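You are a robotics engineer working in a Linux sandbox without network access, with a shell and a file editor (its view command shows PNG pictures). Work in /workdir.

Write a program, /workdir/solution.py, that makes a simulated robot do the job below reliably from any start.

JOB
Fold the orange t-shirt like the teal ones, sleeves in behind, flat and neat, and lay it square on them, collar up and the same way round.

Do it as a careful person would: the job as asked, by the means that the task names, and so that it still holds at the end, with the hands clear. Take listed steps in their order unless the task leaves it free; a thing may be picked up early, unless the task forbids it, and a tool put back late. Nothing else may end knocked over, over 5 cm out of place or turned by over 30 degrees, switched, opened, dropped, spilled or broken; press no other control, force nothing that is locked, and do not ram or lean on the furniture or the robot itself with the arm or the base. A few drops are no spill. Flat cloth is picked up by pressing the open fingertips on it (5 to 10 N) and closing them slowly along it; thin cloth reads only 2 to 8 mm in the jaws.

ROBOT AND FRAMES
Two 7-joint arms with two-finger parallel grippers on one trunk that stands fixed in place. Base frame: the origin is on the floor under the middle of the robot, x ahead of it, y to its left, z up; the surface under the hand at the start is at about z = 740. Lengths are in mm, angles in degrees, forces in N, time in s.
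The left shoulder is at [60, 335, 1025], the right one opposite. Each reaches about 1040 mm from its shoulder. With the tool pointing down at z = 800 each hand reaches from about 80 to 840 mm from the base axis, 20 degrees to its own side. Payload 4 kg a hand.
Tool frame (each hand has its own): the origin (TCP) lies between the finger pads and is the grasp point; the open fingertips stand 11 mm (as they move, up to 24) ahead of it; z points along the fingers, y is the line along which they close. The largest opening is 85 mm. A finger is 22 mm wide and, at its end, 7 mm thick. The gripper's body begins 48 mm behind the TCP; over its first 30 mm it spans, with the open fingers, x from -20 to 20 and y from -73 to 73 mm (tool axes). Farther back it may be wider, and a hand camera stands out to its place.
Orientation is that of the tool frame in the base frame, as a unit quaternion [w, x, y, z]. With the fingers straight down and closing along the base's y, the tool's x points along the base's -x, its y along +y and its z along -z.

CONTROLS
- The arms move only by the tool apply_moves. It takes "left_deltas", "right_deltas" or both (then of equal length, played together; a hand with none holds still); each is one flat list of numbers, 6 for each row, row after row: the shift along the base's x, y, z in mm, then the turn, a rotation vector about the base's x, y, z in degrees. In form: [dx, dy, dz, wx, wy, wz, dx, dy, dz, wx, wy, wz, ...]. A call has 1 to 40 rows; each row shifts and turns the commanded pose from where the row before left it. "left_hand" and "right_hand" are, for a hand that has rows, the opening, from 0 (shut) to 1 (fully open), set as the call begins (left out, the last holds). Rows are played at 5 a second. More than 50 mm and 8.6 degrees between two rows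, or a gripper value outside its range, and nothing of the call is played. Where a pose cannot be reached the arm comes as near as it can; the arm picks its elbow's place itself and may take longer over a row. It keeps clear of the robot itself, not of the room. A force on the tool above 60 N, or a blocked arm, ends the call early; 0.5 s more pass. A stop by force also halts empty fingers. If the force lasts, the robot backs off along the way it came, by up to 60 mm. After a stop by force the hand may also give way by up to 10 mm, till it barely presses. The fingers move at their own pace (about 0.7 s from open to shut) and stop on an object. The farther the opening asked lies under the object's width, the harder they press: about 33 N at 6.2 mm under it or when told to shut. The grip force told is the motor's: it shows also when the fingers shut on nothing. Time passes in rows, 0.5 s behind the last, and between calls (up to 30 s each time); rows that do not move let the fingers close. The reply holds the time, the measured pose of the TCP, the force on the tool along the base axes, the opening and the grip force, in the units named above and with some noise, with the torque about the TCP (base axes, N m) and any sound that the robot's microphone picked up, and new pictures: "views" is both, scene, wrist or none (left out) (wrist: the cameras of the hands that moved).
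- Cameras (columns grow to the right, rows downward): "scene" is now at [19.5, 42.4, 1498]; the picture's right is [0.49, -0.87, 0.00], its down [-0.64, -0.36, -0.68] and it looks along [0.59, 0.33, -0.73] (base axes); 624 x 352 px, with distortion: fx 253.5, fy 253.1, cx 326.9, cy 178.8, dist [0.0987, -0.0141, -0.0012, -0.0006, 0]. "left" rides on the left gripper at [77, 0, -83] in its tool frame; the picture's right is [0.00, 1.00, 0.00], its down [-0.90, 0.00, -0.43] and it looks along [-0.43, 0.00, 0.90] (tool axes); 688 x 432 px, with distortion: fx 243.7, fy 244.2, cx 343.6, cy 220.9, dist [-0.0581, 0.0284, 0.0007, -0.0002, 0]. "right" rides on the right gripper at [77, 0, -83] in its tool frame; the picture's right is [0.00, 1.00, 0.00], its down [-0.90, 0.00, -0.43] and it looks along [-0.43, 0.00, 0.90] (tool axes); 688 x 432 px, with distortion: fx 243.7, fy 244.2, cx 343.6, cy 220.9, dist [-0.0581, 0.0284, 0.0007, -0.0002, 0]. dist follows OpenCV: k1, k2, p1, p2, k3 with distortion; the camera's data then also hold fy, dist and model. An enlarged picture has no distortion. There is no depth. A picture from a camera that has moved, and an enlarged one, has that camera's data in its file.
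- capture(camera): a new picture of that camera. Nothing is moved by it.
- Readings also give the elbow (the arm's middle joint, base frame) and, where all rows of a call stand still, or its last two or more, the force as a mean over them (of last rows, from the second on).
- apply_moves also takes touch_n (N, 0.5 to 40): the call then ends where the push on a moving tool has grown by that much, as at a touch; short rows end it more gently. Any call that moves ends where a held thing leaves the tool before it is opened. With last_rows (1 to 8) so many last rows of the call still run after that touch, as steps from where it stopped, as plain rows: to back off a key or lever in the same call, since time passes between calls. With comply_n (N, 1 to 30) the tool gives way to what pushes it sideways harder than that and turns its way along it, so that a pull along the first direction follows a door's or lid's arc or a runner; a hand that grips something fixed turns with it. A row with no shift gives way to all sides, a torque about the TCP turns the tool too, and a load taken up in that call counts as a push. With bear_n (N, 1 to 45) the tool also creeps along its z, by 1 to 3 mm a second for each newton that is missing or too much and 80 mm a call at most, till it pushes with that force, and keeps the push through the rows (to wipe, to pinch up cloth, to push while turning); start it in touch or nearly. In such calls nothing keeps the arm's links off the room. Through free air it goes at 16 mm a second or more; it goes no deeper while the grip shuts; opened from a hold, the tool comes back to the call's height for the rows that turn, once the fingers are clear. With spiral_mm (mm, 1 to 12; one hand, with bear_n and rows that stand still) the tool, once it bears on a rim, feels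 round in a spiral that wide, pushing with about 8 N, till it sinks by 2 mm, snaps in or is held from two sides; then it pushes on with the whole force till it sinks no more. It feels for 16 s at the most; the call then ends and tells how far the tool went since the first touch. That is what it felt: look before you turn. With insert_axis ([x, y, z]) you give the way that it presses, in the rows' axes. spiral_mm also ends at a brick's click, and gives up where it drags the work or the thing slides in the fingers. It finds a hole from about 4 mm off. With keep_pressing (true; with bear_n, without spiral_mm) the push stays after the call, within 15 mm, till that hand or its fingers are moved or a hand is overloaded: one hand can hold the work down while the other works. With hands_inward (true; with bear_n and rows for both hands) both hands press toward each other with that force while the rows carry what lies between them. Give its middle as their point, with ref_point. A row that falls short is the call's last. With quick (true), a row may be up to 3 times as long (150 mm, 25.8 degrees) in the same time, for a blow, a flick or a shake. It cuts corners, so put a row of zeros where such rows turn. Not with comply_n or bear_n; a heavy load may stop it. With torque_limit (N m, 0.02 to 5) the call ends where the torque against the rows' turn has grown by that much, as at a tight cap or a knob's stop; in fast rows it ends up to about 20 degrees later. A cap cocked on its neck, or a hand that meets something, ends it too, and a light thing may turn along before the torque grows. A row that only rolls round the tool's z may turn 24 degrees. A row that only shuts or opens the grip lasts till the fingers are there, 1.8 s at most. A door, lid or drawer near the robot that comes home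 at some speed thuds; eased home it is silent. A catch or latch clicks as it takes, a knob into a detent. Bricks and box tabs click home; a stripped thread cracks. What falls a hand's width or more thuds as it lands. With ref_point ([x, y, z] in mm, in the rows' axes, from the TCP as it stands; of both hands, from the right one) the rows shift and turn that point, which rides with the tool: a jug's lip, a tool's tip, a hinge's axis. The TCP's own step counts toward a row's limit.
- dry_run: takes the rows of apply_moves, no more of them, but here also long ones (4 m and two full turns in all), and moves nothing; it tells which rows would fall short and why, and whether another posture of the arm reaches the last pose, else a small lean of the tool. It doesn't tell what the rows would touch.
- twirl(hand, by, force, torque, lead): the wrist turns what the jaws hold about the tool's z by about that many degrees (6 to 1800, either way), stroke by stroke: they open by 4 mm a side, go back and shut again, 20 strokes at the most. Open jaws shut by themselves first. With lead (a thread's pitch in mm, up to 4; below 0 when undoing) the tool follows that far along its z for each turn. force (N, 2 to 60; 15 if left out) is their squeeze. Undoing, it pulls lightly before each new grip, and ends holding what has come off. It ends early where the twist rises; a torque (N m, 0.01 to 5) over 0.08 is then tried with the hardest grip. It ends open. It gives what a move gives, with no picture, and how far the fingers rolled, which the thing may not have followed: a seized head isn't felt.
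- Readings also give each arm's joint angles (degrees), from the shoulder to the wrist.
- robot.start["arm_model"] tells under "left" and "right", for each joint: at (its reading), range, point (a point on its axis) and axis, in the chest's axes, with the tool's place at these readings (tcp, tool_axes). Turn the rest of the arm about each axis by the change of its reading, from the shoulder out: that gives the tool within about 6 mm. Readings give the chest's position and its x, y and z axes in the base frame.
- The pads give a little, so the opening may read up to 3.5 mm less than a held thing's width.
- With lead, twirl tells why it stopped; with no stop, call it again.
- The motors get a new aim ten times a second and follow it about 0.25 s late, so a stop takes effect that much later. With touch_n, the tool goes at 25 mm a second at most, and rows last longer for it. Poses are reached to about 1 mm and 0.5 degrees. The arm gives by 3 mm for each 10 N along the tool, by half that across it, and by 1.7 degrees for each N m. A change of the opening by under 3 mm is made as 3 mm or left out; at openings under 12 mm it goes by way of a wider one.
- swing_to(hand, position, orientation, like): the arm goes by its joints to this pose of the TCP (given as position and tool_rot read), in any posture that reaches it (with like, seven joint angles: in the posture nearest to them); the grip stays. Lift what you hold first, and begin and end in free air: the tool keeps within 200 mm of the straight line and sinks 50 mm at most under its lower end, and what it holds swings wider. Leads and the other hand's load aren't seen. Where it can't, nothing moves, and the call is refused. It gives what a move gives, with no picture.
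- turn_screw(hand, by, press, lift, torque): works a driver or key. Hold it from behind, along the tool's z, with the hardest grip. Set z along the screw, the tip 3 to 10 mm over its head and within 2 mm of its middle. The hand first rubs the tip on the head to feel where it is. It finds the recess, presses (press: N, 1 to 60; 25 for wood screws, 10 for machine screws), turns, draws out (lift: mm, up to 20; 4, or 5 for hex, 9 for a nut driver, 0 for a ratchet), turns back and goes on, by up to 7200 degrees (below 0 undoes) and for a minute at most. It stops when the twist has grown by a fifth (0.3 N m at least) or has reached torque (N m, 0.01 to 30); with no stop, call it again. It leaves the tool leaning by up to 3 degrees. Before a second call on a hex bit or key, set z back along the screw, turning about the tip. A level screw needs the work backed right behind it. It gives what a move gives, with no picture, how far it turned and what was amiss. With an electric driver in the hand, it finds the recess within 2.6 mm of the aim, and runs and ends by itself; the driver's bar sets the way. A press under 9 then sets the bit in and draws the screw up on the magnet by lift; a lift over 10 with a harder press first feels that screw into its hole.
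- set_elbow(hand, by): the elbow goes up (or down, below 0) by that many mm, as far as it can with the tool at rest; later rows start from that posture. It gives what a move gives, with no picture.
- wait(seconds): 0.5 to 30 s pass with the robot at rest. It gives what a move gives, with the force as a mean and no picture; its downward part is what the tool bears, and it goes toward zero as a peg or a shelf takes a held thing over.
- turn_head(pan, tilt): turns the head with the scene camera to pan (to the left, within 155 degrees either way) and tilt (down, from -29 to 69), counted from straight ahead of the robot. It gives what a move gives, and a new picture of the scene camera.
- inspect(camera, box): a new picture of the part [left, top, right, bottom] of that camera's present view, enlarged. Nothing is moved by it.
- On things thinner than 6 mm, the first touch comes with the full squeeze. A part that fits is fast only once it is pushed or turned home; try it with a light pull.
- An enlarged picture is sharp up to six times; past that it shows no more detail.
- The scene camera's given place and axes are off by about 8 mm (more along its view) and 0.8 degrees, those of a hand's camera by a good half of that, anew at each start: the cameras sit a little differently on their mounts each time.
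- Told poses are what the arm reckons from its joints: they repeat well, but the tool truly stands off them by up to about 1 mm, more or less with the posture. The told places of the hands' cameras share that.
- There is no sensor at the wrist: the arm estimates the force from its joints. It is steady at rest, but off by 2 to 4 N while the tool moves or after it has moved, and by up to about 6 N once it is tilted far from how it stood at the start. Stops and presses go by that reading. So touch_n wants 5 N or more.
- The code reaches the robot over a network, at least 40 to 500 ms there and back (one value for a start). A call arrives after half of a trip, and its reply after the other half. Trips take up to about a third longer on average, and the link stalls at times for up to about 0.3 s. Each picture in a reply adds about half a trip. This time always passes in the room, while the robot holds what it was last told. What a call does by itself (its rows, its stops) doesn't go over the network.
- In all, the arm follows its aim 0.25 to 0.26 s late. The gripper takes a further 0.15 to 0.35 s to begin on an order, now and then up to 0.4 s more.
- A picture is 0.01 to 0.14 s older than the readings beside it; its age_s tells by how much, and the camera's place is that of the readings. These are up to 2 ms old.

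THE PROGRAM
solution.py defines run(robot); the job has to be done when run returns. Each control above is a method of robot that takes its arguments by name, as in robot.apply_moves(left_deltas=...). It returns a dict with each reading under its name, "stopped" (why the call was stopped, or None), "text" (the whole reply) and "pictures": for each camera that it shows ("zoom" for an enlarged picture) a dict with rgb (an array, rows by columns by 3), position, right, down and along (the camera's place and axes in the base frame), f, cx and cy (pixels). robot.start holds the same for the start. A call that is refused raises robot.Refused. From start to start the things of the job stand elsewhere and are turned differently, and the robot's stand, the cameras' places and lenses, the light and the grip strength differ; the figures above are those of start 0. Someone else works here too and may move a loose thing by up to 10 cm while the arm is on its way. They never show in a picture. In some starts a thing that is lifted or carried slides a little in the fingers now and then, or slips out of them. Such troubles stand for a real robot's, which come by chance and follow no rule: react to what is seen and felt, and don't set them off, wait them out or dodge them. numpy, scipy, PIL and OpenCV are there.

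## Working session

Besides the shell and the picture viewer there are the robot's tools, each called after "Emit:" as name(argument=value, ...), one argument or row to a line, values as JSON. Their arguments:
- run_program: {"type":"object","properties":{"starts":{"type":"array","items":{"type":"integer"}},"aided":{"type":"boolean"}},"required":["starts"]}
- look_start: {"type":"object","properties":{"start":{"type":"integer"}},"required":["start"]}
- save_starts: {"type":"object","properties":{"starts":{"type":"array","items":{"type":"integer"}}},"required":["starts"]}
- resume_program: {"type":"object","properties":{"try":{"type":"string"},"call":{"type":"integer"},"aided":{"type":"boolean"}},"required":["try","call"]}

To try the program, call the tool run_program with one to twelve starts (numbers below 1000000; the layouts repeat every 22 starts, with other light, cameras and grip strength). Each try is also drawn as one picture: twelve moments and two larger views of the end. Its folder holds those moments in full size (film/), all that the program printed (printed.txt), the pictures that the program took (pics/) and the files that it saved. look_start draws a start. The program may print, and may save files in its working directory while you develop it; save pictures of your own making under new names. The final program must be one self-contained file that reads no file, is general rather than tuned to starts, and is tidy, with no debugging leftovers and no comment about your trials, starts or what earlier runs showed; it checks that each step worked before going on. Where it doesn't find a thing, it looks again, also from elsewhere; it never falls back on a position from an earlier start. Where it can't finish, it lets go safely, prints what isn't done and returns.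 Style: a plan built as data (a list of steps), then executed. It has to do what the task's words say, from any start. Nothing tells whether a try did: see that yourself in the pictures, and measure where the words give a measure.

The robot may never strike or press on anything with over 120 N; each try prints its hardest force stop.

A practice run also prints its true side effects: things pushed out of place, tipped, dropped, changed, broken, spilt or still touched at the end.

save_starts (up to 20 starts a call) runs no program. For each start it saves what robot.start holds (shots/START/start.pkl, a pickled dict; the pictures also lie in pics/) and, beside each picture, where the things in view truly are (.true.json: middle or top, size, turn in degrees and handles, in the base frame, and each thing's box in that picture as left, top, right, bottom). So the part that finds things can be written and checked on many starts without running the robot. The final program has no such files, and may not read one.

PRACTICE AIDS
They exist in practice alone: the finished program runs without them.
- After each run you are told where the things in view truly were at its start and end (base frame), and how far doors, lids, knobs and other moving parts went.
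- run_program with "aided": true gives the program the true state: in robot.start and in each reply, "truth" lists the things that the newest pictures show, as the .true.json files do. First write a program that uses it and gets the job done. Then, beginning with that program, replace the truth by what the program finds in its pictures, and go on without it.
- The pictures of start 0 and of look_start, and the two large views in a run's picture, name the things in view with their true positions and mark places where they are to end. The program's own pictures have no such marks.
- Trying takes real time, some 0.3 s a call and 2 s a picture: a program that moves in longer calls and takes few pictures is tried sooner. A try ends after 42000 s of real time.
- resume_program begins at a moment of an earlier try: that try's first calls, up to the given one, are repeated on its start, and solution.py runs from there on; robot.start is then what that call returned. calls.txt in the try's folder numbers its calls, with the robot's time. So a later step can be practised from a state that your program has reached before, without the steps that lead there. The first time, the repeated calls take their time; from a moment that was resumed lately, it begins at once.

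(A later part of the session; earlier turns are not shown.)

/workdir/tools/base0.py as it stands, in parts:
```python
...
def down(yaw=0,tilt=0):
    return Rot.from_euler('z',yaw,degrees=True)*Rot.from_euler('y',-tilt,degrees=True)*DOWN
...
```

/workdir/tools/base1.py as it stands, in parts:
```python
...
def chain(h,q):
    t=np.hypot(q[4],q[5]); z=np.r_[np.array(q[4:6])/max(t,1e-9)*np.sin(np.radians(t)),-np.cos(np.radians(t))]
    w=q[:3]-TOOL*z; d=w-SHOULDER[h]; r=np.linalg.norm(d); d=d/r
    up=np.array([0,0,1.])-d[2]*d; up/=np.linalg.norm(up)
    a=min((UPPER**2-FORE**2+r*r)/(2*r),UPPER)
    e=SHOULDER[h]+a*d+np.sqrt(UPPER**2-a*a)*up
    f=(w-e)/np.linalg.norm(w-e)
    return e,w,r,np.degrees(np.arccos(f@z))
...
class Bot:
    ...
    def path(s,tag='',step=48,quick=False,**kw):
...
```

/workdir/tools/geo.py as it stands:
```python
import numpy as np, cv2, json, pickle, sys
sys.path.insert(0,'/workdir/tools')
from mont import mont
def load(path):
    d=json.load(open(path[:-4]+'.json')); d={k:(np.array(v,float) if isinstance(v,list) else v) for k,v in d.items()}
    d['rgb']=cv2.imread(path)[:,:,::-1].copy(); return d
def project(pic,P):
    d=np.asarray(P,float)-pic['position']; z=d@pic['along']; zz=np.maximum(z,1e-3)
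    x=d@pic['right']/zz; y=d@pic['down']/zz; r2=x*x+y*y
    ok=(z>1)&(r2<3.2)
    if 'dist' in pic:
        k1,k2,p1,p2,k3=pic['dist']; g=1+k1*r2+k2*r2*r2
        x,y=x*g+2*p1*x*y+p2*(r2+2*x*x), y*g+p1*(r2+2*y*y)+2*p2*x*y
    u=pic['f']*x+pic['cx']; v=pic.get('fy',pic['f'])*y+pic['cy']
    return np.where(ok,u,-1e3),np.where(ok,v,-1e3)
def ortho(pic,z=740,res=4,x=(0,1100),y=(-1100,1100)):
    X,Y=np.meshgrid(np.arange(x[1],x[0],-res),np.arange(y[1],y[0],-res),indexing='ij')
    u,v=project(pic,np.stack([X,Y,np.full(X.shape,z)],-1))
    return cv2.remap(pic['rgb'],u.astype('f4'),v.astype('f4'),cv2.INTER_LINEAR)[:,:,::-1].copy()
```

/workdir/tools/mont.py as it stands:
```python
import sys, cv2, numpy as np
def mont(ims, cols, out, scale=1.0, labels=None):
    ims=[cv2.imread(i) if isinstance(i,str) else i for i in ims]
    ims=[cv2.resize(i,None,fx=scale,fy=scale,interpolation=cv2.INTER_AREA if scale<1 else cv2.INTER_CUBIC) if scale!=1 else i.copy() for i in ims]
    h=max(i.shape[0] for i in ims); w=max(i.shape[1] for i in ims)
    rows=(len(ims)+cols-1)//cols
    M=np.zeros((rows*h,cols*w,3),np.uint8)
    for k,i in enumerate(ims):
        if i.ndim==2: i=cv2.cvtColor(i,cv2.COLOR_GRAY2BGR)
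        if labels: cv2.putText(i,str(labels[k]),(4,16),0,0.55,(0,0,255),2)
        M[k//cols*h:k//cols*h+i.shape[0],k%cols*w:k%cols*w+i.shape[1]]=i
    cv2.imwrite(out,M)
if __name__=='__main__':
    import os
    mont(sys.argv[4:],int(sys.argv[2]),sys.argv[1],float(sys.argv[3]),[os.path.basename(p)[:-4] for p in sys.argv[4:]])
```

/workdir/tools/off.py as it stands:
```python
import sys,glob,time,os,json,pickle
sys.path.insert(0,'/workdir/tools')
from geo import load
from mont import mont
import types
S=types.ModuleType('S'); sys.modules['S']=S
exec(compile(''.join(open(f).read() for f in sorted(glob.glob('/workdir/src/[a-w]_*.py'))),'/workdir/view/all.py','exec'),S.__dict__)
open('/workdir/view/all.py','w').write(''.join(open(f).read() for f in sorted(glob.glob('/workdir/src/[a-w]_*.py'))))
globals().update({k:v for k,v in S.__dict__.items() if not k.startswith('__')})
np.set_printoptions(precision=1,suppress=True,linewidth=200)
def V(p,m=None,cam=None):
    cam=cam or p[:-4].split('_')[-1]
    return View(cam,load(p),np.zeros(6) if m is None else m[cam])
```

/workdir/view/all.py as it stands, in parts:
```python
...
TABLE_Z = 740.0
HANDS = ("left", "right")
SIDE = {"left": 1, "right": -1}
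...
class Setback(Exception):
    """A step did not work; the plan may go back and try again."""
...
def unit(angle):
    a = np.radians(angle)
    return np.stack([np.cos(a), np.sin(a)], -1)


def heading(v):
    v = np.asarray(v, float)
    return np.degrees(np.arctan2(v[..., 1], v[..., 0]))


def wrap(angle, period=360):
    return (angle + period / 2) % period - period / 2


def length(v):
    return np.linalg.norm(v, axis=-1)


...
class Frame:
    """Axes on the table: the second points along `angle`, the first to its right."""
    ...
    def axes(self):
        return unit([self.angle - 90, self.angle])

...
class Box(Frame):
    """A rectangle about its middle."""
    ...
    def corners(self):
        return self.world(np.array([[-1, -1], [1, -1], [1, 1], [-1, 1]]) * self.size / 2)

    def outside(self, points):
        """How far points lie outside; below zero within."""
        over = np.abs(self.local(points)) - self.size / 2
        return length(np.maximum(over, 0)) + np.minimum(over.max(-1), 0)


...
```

View /workdir/view/a.png

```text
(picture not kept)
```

```bash
cd /workdir && cat > src/d_arms.py <<'E'
# ---------------------------------------------------------------- arms
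# A pose is [x, y, z, yaw, lean_x, lean_y]: the place of the shut fingertips, the side on
# which the hand camera sits, and how the fingers lean away from straight down.

SHOULDER = {hand: np.array([60.0, 335.0 * SIDE[hand], 1025.0]) for hand in HANDS}
UPPER_ARM, FOREARM, WRIST_TO_TIP, TCP_TO_TIP = 421.0, 314.0, 334.0, 24.0
FULL_OPENING = 85.0
ROW_SHIFT, ROW_TURN = 44.0, 8.0
LEANS = np.array([p for p in itertools.product(range(-84, 85, 4), repeat=2) if np.hypot(*p) <= 85], float)


def pointing(lean):
    tilt = np.radians(length(lean))[..., None]
    return np.concatenate([np.sin(tilt) * unit(heading(lean)), -np.cos(tilt)], -1)


def leaning(lean):
    return Rotation.from_rotvec([lean[1], -lean[0], 0], degrees=True)


def tool_rotation(pose):
    return leaning(pose[4:]) * Rotation.from_euler("xz", [180, pose[3]], degrees=True)


def tool_place(pose):
    return pose[:3] - TCP_TO_TIP * pointing(pose[4:])


def bearing(hand, place):
    return heading(np.asarray(place)[..., :2] - SHOULDER[hand][:2])


def posture(hand, tip, lean):
    """Elbow, wrist, and whether the arm takes this pose at ease with its elbow up."""
    along = pointing(lean)
    wrist = tip - WRIST_TO_TIP * along
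    span = length(wrist - SHOULDER[hand])[..., None]
    out = (wrist - SHOULDER[hand]) / span
    across = np.cross([0, 0, 1], out)
    across /= length(across)[..., None] + 1e-9
    foot = np.minimum((UPPER_ARM ** 2 - FOREARM ** 2 + span ** 2) / (2 * span), UPPER_ARM)
    elbow = SHOULDER[hand] + foot * out + np.sqrt(UPPER_ARM ** 2 - foot ** 2) * np.cross(out, across)
    forearm = (wrist - elbow) / length(wrist - elbow)[..., None]
    easy = (span[..., 0] > 270) & (span[..., 0] < 712) & (wrist[..., 0] > 170)
    easy &= ((forearm * along).sum(-1) > -0.29) & ((np.cross(forearm, along) * across).sum(-1) > 0.3)
    return elbow, wrist, easy


def pose_at(hand, xy, height, yaw, lean=(0, 0)):
    """The pose at a height over the table, leaning as nearly as wished as the arm allows."""
    tip = np.r_[xy, TABLE_Z + height]
    leans = np.vstack([lean, LEANS])
    cost = length(leans - lean) + 1000 * ~posture(hand, tip, leans)[2]
    if cost.min() >= 1000:
        return np.r_[tip, yaw, 70 * unit(bearing(hand, xy)) * (length(tip - SHOULDER[hand]) > 700)]
    return np.r_[tip, yaw, leans[cost.argmin()]]


def least_lean(hand, tips):
    """The smallest outward lean that reaches each place; 120 where none does."""
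    tips = np.asarray(tips, float)
    out = unit(bearing(hand, tips))
    tilt = np.full(tips.shape[:-1], 120.0)
    for trial in range(66, -1, -6):
        tilt = np.where(posture(hand, tips, trial * out)[2], trial, tilt)
    return tilt[..., None] * out


def strain(left, right):
    """How awkward it is to have both hands at these places: leaning far, or arms close."""
    cost, limbs = 0, []
    for hand, tips in zip(HANDS, (left, right)):
        lean = least_lean(hand, tips)
        low = tips[..., 2] < TABLE_Z + 100
        cost = cost + (length(lean) / np.where(low, 20, 45)) ** 2 + 30 * (length(lean) > 90)
        elbow, wrist, _ = posture(hand, tips, lean)
        limbs.append(np.concatenate([np.linspace(elbow, wrist, 4), np.linspace(wrist, tips, 4)[1:]]))
    gap = length(limbs[0][:, None] - limbs[1][None]).min((0, 1))
    return cost + (np.maximum(np.minimum(210, 0.9 * length(left - right)) - gap, 0) / 25) ** 2


def pinch_pose(hand, xy, closing, slack=20, later=(), camera_side=None):
    """The pose with both fingertips on the table that closes along `closing` or near it.

    `later` lists (place, turn) pairs that the hand must be able to take with this grip.
    """
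    swerve, flip, tilt = (a.ravel() for a in np.meshgrid(
        np.arange(-90, 91, 10), np.arange(-3, 4, 2) * 90, np.arange(-24, 58, 3)))
    yaw = wrap(closing) + flip + swerve
    leans = tilt[:, None] * unit(yaw)
    tips = np.c_[np.tile(xy, (len(yaw), 1)), TABLE_Z + 11 * np.sin(np.radians(np.abs(tilt)))]
    cost = (swerve / slack) ** 2 + (tilt / 20) ** 2 + 1000 * ~posture(hand, tips, leans)[2]
    for place, turn in [(xy, 0), *later]:
        roll = np.abs(yaw + turn - bearing(hand, place))
        cost += (roll / 200) ** 2 + (np.maximum(roll - 140, 0) / 8) ** 2
    if camera_side is not None:
        cost += 1 - np.cos(np.radians(yaw - camera_side))
    best = cost.argmin()
    if cost[best] >= 1000:
        raise Setback(f"the {hand} hand cannot reach the cloth")
    return np.r_[tips[best], yaw[best], leans[best]]


def raised(pose, by):
    return pose + [0, 0, by, 0, 0, 0]


def parked(hand):
    return pose_at(hand, [380, 350 * SIDE[hand]], 330, 0)


class Arms:
    """Moves the hands through poses and checks that they got there."""

    def __init__(self, robot):
        self.robot, self.reading = robot, robot.start

    def pose(self, hand):
        w, x, y, z = self.reading[hand + "_tool_rot"]
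        turn = Rotation.from_quat([x, y, z, w])
        along = turn.apply([0, 0, 1])
        tip = np.array(self.reading[hand + "_position"]) + TCP_TO_TIP * along
        lean = np.degrees(np.arccos(np.clip(-along[2], -1, 1))) * unit(heading(along))
        yaw = heading((leaning(lean).inv() * turn).apply([1, 0, 0]))
        forearm = heading(tip - WRIST_TO_TIP * along - self.reading[hand + "_elbow"])
        about = forearm - SIDE[hand] * self.reading[hand + "_joint angles"][6]
        return np.r_[tip, about + wrap(yaw - about), lean]

    def width(self, hand):
        return self.reading[hand + "_gripper_width"]

    def rows(self, ways, pace):
        ways = {hand: np.array([self.pose(hand), *way]) for hand, way in ways.items()}
        legs = np.array([np.diff(way, axis=0) for way in ways.values()])
        counts = np.maximum(length(legs[..., :3]) / ROW_SHIFT, length(legs[..., 3:]) / ROW_TURN).max(0)
        rows = []
        for leg, count in enumerate(counts):
            for n in itertools.count(max(int(np.ceil(count / pace)), 1)):
                poses = [np.linspace(way[leg], way[leg + 1], n + 1) for way in ways.values()]
                part = np.array([[np.r_[tool_place(b) - tool_place(a),
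                                        (tool_rotation(b) * tool_rotation(a).inv()).as_rotvec(degrees=True)]
                                  for a, b in zip(chain, chain[1:])] for chain in poses])
                if length(part[..., 3:]).max() <= 1.05 * ROW_TURN * max(pace, 1):
                    rows.append(part)
                    break
        return np.concatenate(rows, axis=1)

    def move(self, ways, pace=1.0, opening=None, **options):
        """Lead each hand of `ways` through its poses, all in step."""
        rows = self.rows(ways, pace)
        if opening is not None:
            options.update({hand + "_hand": opening / FULL_OPENING for hand in ways})
        if pace > 1:
            options["quick"] = True
        for first in range(0, rows.shape[1], 40):
            deltas = {hand + "_deltas": part[first:first + 40].ravel().tolist() for hand, part in zip(ways, rows)}
            self.reading = self.robot.apply_moves(**deltas, **options)
            if self.reading["stopped"]:
                if "touch_n" in options:
                    return
                raise Setback(f"a move was stopped: {self.reading['stopped']}")
        for hand, way in ways.items():
            if "bear_n" not in options and length(self.pose(hand)[:3] - way[-1][:3]) > 25:
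                raise Setback(f"the {hand} hand fell short")

    def grip(self, hands, opening, **options):
        """Set the opening with the hands at rest."""
        for hand in hands:
            options.update({hand + "_deltas": [0.0] * 6, hand + "_hand": opening / FULL_OPENING})
        self.reading = self.robot.apply_moves(**options)

    def swing(self, hand, pose):
        """Go to a pose in free air by the joints, ending with the elbow up."""
        x, y, z, w = tool_rotation(pose).as_quat()
        toward = float(bearing(hand, pose))
        like = [-SIDE[hand] * toward, 10, 0, 80, 0, 90, SIDE[hand] * (toward - float(pose[3]))]
        try:
            self.reading = self.robot.swing_to(hand=hand, position=tool_place(pose).tolist(),
                                               orientation=[w, x, y, z], like=like)
        except self.robot.Refused:
            self.move({hand: [pose]})

    def check_hold(self, hands):
        for hand in hands:
            if self.width(hand) < 0.8:
                raise Setback(f"no cloth in the {hand} hand")

    def pinch(self, poses, opening, thickness=3, force=7):
        """From above: press the open fingertips on the cloth and close them along it."""
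        self.move({hand: [raised(pose, thickness + 12), raised(pose, thickness)] for hand, pose in poses.items()},
                  opening=opening)
        self.move({hand: [raised(pose, thickness - 2)] * 2 for hand, pose in poses.items()}, bear_n=force)
        self.grip(poses, 0, bear_n=force)
        self.check_hold(poses)

    def release(self, hands, opening=26):
        """Open, and draw the fingers back along themselves and up."""
        self.grip(hands, opening)
        ways = {}
        for hand in hands:
            pose = self.pose(hand)
            back = pose - np.r_[30 * pointing(pose[4:]), 0, 0, 0]
            ways[hand] = [raised(back, 5), pose_at(hand, back[:2], back[2] - TABLE_Z + 48, back[3], back[4:])]
        self.move(ways)


E
cat > src/e_plan.py <<'E'
# ---------------------------------------------------------------- where to work

def lifted(xy, height):
    xy = np.asarray(xy, float)
    return np.concatenate([xy, np.broadcast_to(TABLE_Z + np.asarray(height, float), xy.shape[:-1])[..., None]], -1)


def share_out(a, b, height=0):
    """The cost of giving way `a` to the left hand and `b` to the right, and the other way round."""
    a, b = lifted(a, height), lifted(b, height)
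    return np.stack([strain(a, b).max(-1), strain(b, a).max(-1)])


def hands_for(a, b):
    """Which hands best follow the ways `a` and `b` on the table."""
    return HANDS if share_out(np.atleast_2d(a), np.atleast_2d(b)).argmin() == 0 else HANDS[::-1]


class Sites:
    """The frames in which an outline fits on the table clear of the pile, and a cost for tight ones."""

    def __init__(self, table, pile, outline, most=900):
        outline = np.asarray(outline, float)
        points = np.concatenate([np.linspace(a, b, 5) for a, b in zip(outline, np.roll(outline, 1, 0))])
        points = np.vstack([points, (points + outline.mean(0)) / 2])
        x, y, angle = (a.ravel() for a in np.meshgrid(
            np.arange(380, 720, 25), np.arange(-600, 601, 30), np.arange(-180, 180, 15)))
        self.angle, self.axes = angle, unit(np.stack([angle - 90, angle], -1))
        self.origin = np.c_[x, y] - outline.mean(0) @ self.axes
        places = self.world(points)
        room = np.minimum(-table.outside(places).max(1), pile.outside(places).min(1) - 15)
        cost = (np.maximum(45 - room, 0) / 20) ** 2
        keep = np.argsort(cost + np.hypot(x - 450, y) / 400)[:most]
        self.angle, self.axes, self.origin, self.cost = angle[keep], self.axes[keep], self.origin[keep], cost[keep]

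    def world(self, points):
        return self.origin[:, None] + np.asarray(points, float) @ self.axes

    def frame(self, index):
        return Frame(self.origin[index], float(self.angle[index]))


def pair_angle(left, right):
    """The direction from the right hand to the left, counted so that the arms never cross."""
    return 90 + wrap(heading(left - right) - 90)


def trailing_site(table, pile, hand):
    """Where one hand trails the hanging shirt out: from the frame's far end to its origin."""
    sites = Sites(table, pile, [(-40, -10), (40, -10), (150, 280), (110, 520), (-110, 520), (-150, 280)])
    way = lifted(sites.world([(0, TRAIL), (0, 0)]), [LONGEST, 0])
    cost = sites.cost + ((length(least_lean(hand, way)) / [50, 20]) ** 2).sum(1)
    for corner in ((0, 450), (120, 300), (-120, 300)):
        cost += share_out(sites.world([(0, 0)]), sites.world([corner])).min(0) / 2
    return sites.frame(cost.argmin())


def laying_costs(sites, span):
    """The cost of laying the hanging shirt out with the left hand on the frame's left, or on its right."""
    ways = [sites.world([(x, LAY), (x, LAY / 2), (x, 0)]) for x in (-span / 2, span / 2)]
    return sites.cost + share_out(*ways, [HANG, HANG / 2, 0])


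def folding_costs(sites):
    """The cost of making the folds on a shirt whose hem has its middle at the frame's origin."""
    cost = share_out(sites.world([(-75, 15), (-75, 400)]), sites.world([(75, 15), (75, 400)])).min(0)
    for side in (-1, 1):
        hem, cuff = [(140 * side, 20), (60 * side, 20)], [(220 * side, 330), (-20 * side, 330)]
        cost = cost + share_out(sites.world(hem), sites.world(cuff)).min(0)
    return cost


E
cat > src/c_shirt.py <<'E'
# ---------------------------------------------------------------- the shirts
# The spread shirt's own frame has its origin in the middle of the hem and points to the collar.

HALF_SHIRT = np.array([(152, 0), (152, 275), (190, 265), (238, 350), (135, 405), (55, 432)], float)
SHIRT = np.vstack([HALF_SHIRT, HALF_SHIRT[::-1] * [-1, 1]])
LONGEST, TRAIL = 520, 560  # hanging from one hand: the height, and the way over which it is laid out
HANG, LAY = 450, 490       # the same from two hands


E
cat > /tmp/t.py <<'E'
import sys; sys.path.insert(0,'/workdir/tools')
from off import *
ims=[]
T={0:(650,350),1:(550,-250),3:(650,-350),6:(600,-100),7:(600,-100),9:(700,-100),11:(550,-400),13:(550,50),15:(550,50),16:(650,-350),18:(700,-100),20:(550,-300)}
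px=lambda P:np.int32(np.c_[(1050-P[:,1])/4.5,(1100-P[:,0])/4.5])
for s,c in T.items():
    table=Box(np.array(c,float),0,np.array([1200.,700]))
    tr=[x for c in('right','left','scene') for k in(s,s+22) if k<40 for x in json.load(open(f'shots/{k}/pics/000_{c}.true.json'))['things'] if 'teal' in x['name'] and x['centre'][2]>760]
    pile=Box(np.array(tr[0]['centre'][:2]),tr[0]['yaw']+90,np.array([189,229.]))
    im=np.full((245,466,3),255,'u1'); cv2.polylines(im,[px(table.corners()),px(pile.corners())],True,(0,0,0))
    t0=time.time(); st=Sites(table,pile,SHIRT); f=folding_costs(st); l=laying_costs(st,260); c=l+f
    o=[]
    for k,col in((0,(0,0,255)),(1,(255,0,0))):
        i=c[k].argmin(); F=st.frame(i); cv2.polylines(im,[px(F.world(SHIRT))],True,col); o.append((F.angle,np.array([st.cost[i],l[k,i],f[i]])))
    t1=time.time(); F=trailing_site(table,pile,'left' if s==0 else 'right'); P=px(F.world([(0,500),(0,0)])); cv2.arrowedLine(im,P[0],P[1],(0,160,0))
    print(s,o,round(t1-t0,1),round(time.time()-t1,1)); ims.append(im)
mont(ims,4,'view/a.png',1,list(T))
E
python3 /tmp/t.py
```

```text
0 [(-75.0, array([0. , 8.5, 9.4])), (-180.0, array([ 0. ,  3.6, 25.9]))] 0.8 0.3
1 [(-45.0, array([0. , 1.2, 0.9])), (-150.0, array([0. , 0.4, 0.4]))] 0.7 0.3
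3 [(75.0, array([0.3, 1.8, 0.9])), (-150.0, array([0.4, 1.2, 2.6]))] 0.6 0.2
6 [(-75.0, array([0. , 1.5, 0.9])), (150.0, array([0.4, 0.8, 0.9]))] 0.5 0.2
7 [(-75.0, array([0. , 1.5, 0.9])), (150.0, array([0. , 0.4, 1.8]))] 0.7 0.3
9 [(75.0, array([0.3, 2.5, 2.4])), (150.0, array([0.4, 2.7, 5.1]))] 0.8 0.4
11 [(15.0, array([ 0. ,  2.7, 70. ])), (-165.0, array([ 0.5,  1.4, 69.7]))] 0.7 0.3
13 [(-15.0, array([0. , 1.8, 3.2])), (135.0, array([0. , 0.2, 0.8]))] 0.8 0.3
15 [(-30.0, array([0. , 1.5, 6. ])), (150.0, array([0.5, 0.6, 2.2]))] 0.7 0.3
16 [(75.0, array([0.3, 1.8, 0.9])), (-150.0, array([0.4, 1.2, 2.6]))] 0.8 0.3
18 [(75.0, array([0.3, 2.5, 2.4])), (150.0, array([0.4, 2.7, 5.1]))] 0.7 0.3
20 [(15.0, array([0. , 2.3, 7.9])), (-135.0, array([0. , 8.2, 8. ]))] 0.7 0.3
```

View /workdir/view/a.png

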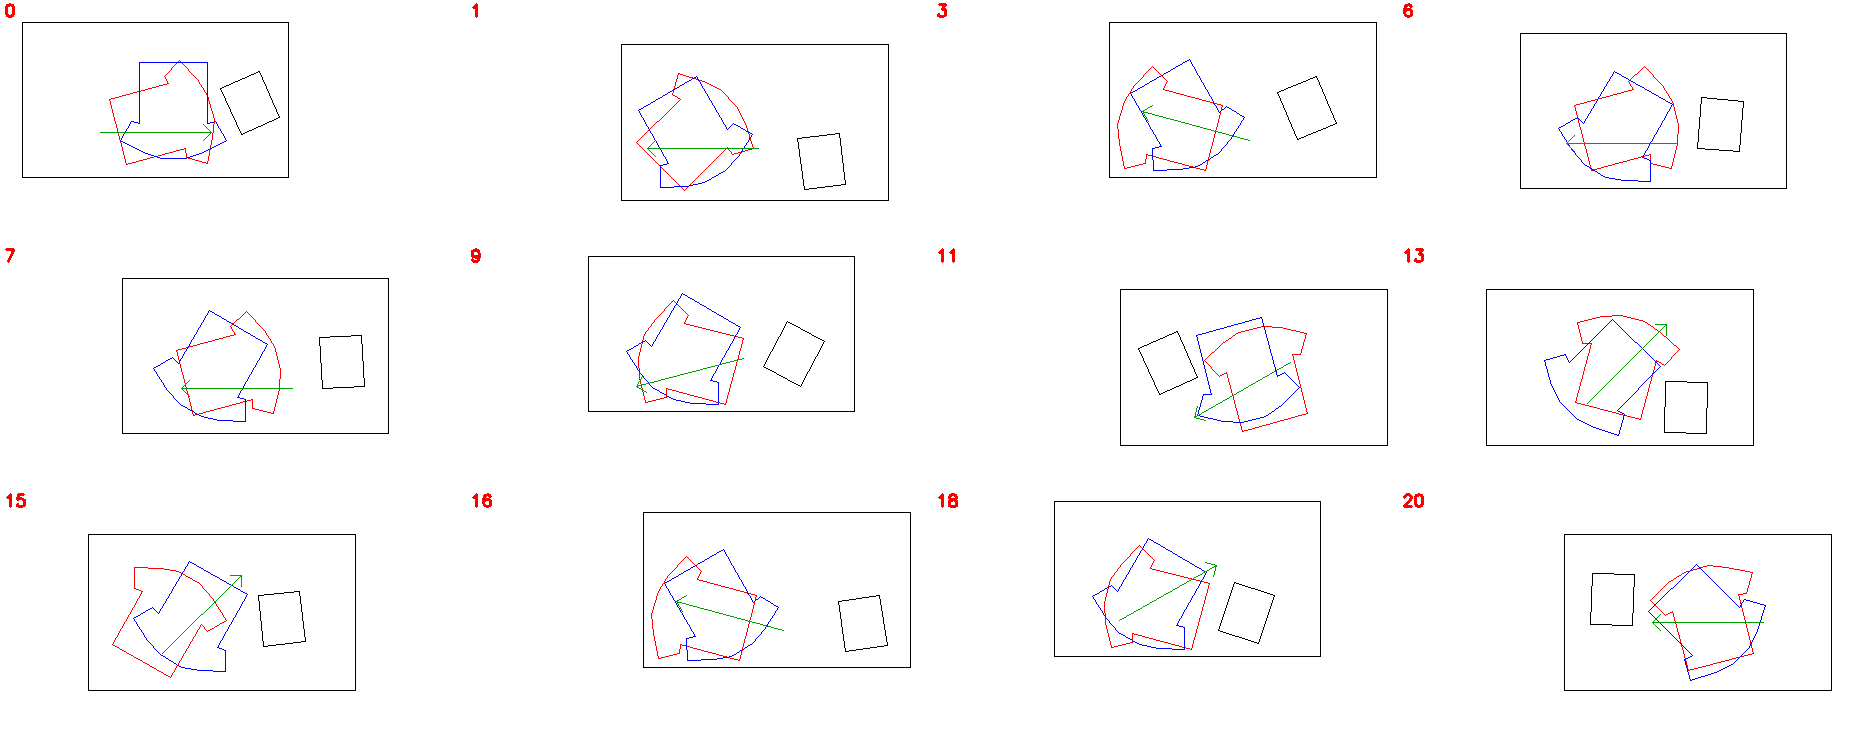

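```bash
cd /workdir && ls -la . src tools runs view | head -120
```

```text
.:
total 48
drwxr-xr-x  9 agent agent 4096 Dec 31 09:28 .
drwxr-xr-x 22 root  root  4096 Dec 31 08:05 ..
drwxr-xr-x  2 agent agent 4096 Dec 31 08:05 pics
drwxr-xr-x 20 agent agent 4096 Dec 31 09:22 runs
drwxr-xr-x 42 agent agent 4096 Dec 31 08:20 shots
-rw-r--r--  1 agent agent 4965 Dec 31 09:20 solution.py
drwxr-xr-x  2 agent agent 4096 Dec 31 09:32 src
drwxr-xr-x  3 agent agent 4096 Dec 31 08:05 start0
drwxr-xr-x  2 agent agent 4096 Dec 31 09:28 tools
drwxr-xr-x  2 agent agent 4096 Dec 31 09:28 view

runs:
total 80
drwxr-xr-x 20 agent agent 4096 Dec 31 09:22 .
drwxr-xr-x  9 agent agent 4096 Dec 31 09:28 ..
drwxr-xr-x  3 agent agent 4096 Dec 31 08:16 002_start1
drwxr-xr-x  4 agent agent 4096 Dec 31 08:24 004_start2
drwxr-xr-x  4 agent agent 4096 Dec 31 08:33 005_start12
drwxr-xr-x  4 agent agent 4096 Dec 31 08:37 005_start2
drwxr-xr-x  4 agent agent 4096 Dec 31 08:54 006_start2
drwxr-xr-x  4 agent agent 4096 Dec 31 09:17 007_start2
drwxr-xr-x  4 agent agent 4096 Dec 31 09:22 008_start0
drwxr-xr-x  4 agent agent 4096 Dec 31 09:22 008_start1
drwxr-xr-x  4 agent agent 4096 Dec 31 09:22 008_start11
drwxr-xr-x  4 agent agent 4096 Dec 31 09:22 008_start13
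drwxr-xr-x  4 agent agent 4096 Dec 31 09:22 008_start15
drwxr-xr-x  4 agent agent 4096 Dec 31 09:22 008_start16
drwxr-xr-x  4 agent agent 4096 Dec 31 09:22 008_start18
drwxr-xr-x  4 agent agent 4096 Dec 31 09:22 008_start20
drwxr-xr-x  4 agent agent 4096 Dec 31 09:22 008_start3
drwxr-xr-x  4 agent agent 4096 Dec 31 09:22 008_start6
drwxr-xr-x  4 agent agent 4096 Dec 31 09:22 008_start7
drwxr-xr-x  4 agent agent 4096 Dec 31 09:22 008_start9

src:
total 44
drwxr-xr-x 2 agent agent 4096 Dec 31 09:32 .
drwxr-xr-x 9 agent agent 4096 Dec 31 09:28 ..
-rw-r--r-- 1 agent agent 2146 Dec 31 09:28 a_head.py
-rw-r--r-- 1 agent agent 8251 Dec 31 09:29 b_vision.py
-rw-r--r-- 1 agent agent  493 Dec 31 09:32 c_shirt.py
-rw-r--r-- 1 agent agent 9429 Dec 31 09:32 d_arms.py
-rw-r--r-- 1 agent agent 3414 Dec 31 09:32 e_plan.py

tools:
total 32
drwxr-xr-x 2 agent agent 4096 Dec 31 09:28 .
drwxr-xr-x 9 agent agent 4096 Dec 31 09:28 ..
-rw-r--r-- 1 agent agent 2349 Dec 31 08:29 base0.py
-rw-r--r-- 1 agent agent 4128 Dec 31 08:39 base1.py
-rw-r--r-- 1 agent agent 1030 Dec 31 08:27 geo.py
-rw-r--r-- 1 agent agent  854 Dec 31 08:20 mont.py
-rw-r--r-- 1 agent agent  694 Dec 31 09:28 off.py

view:
total 3276
drwxr-xr-x 2 agent agent    4096 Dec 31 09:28 .
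drwxr-xr-x 9 agent agent    4096 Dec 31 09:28 ..
-rw-r--r-- 1 agent agent   45197 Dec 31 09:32 a.png
-rw-r--r-- 1 agent agent   23733 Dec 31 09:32 all.py
-rw-r--r-- 1 agent agent 3269838 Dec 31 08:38 b.png
```

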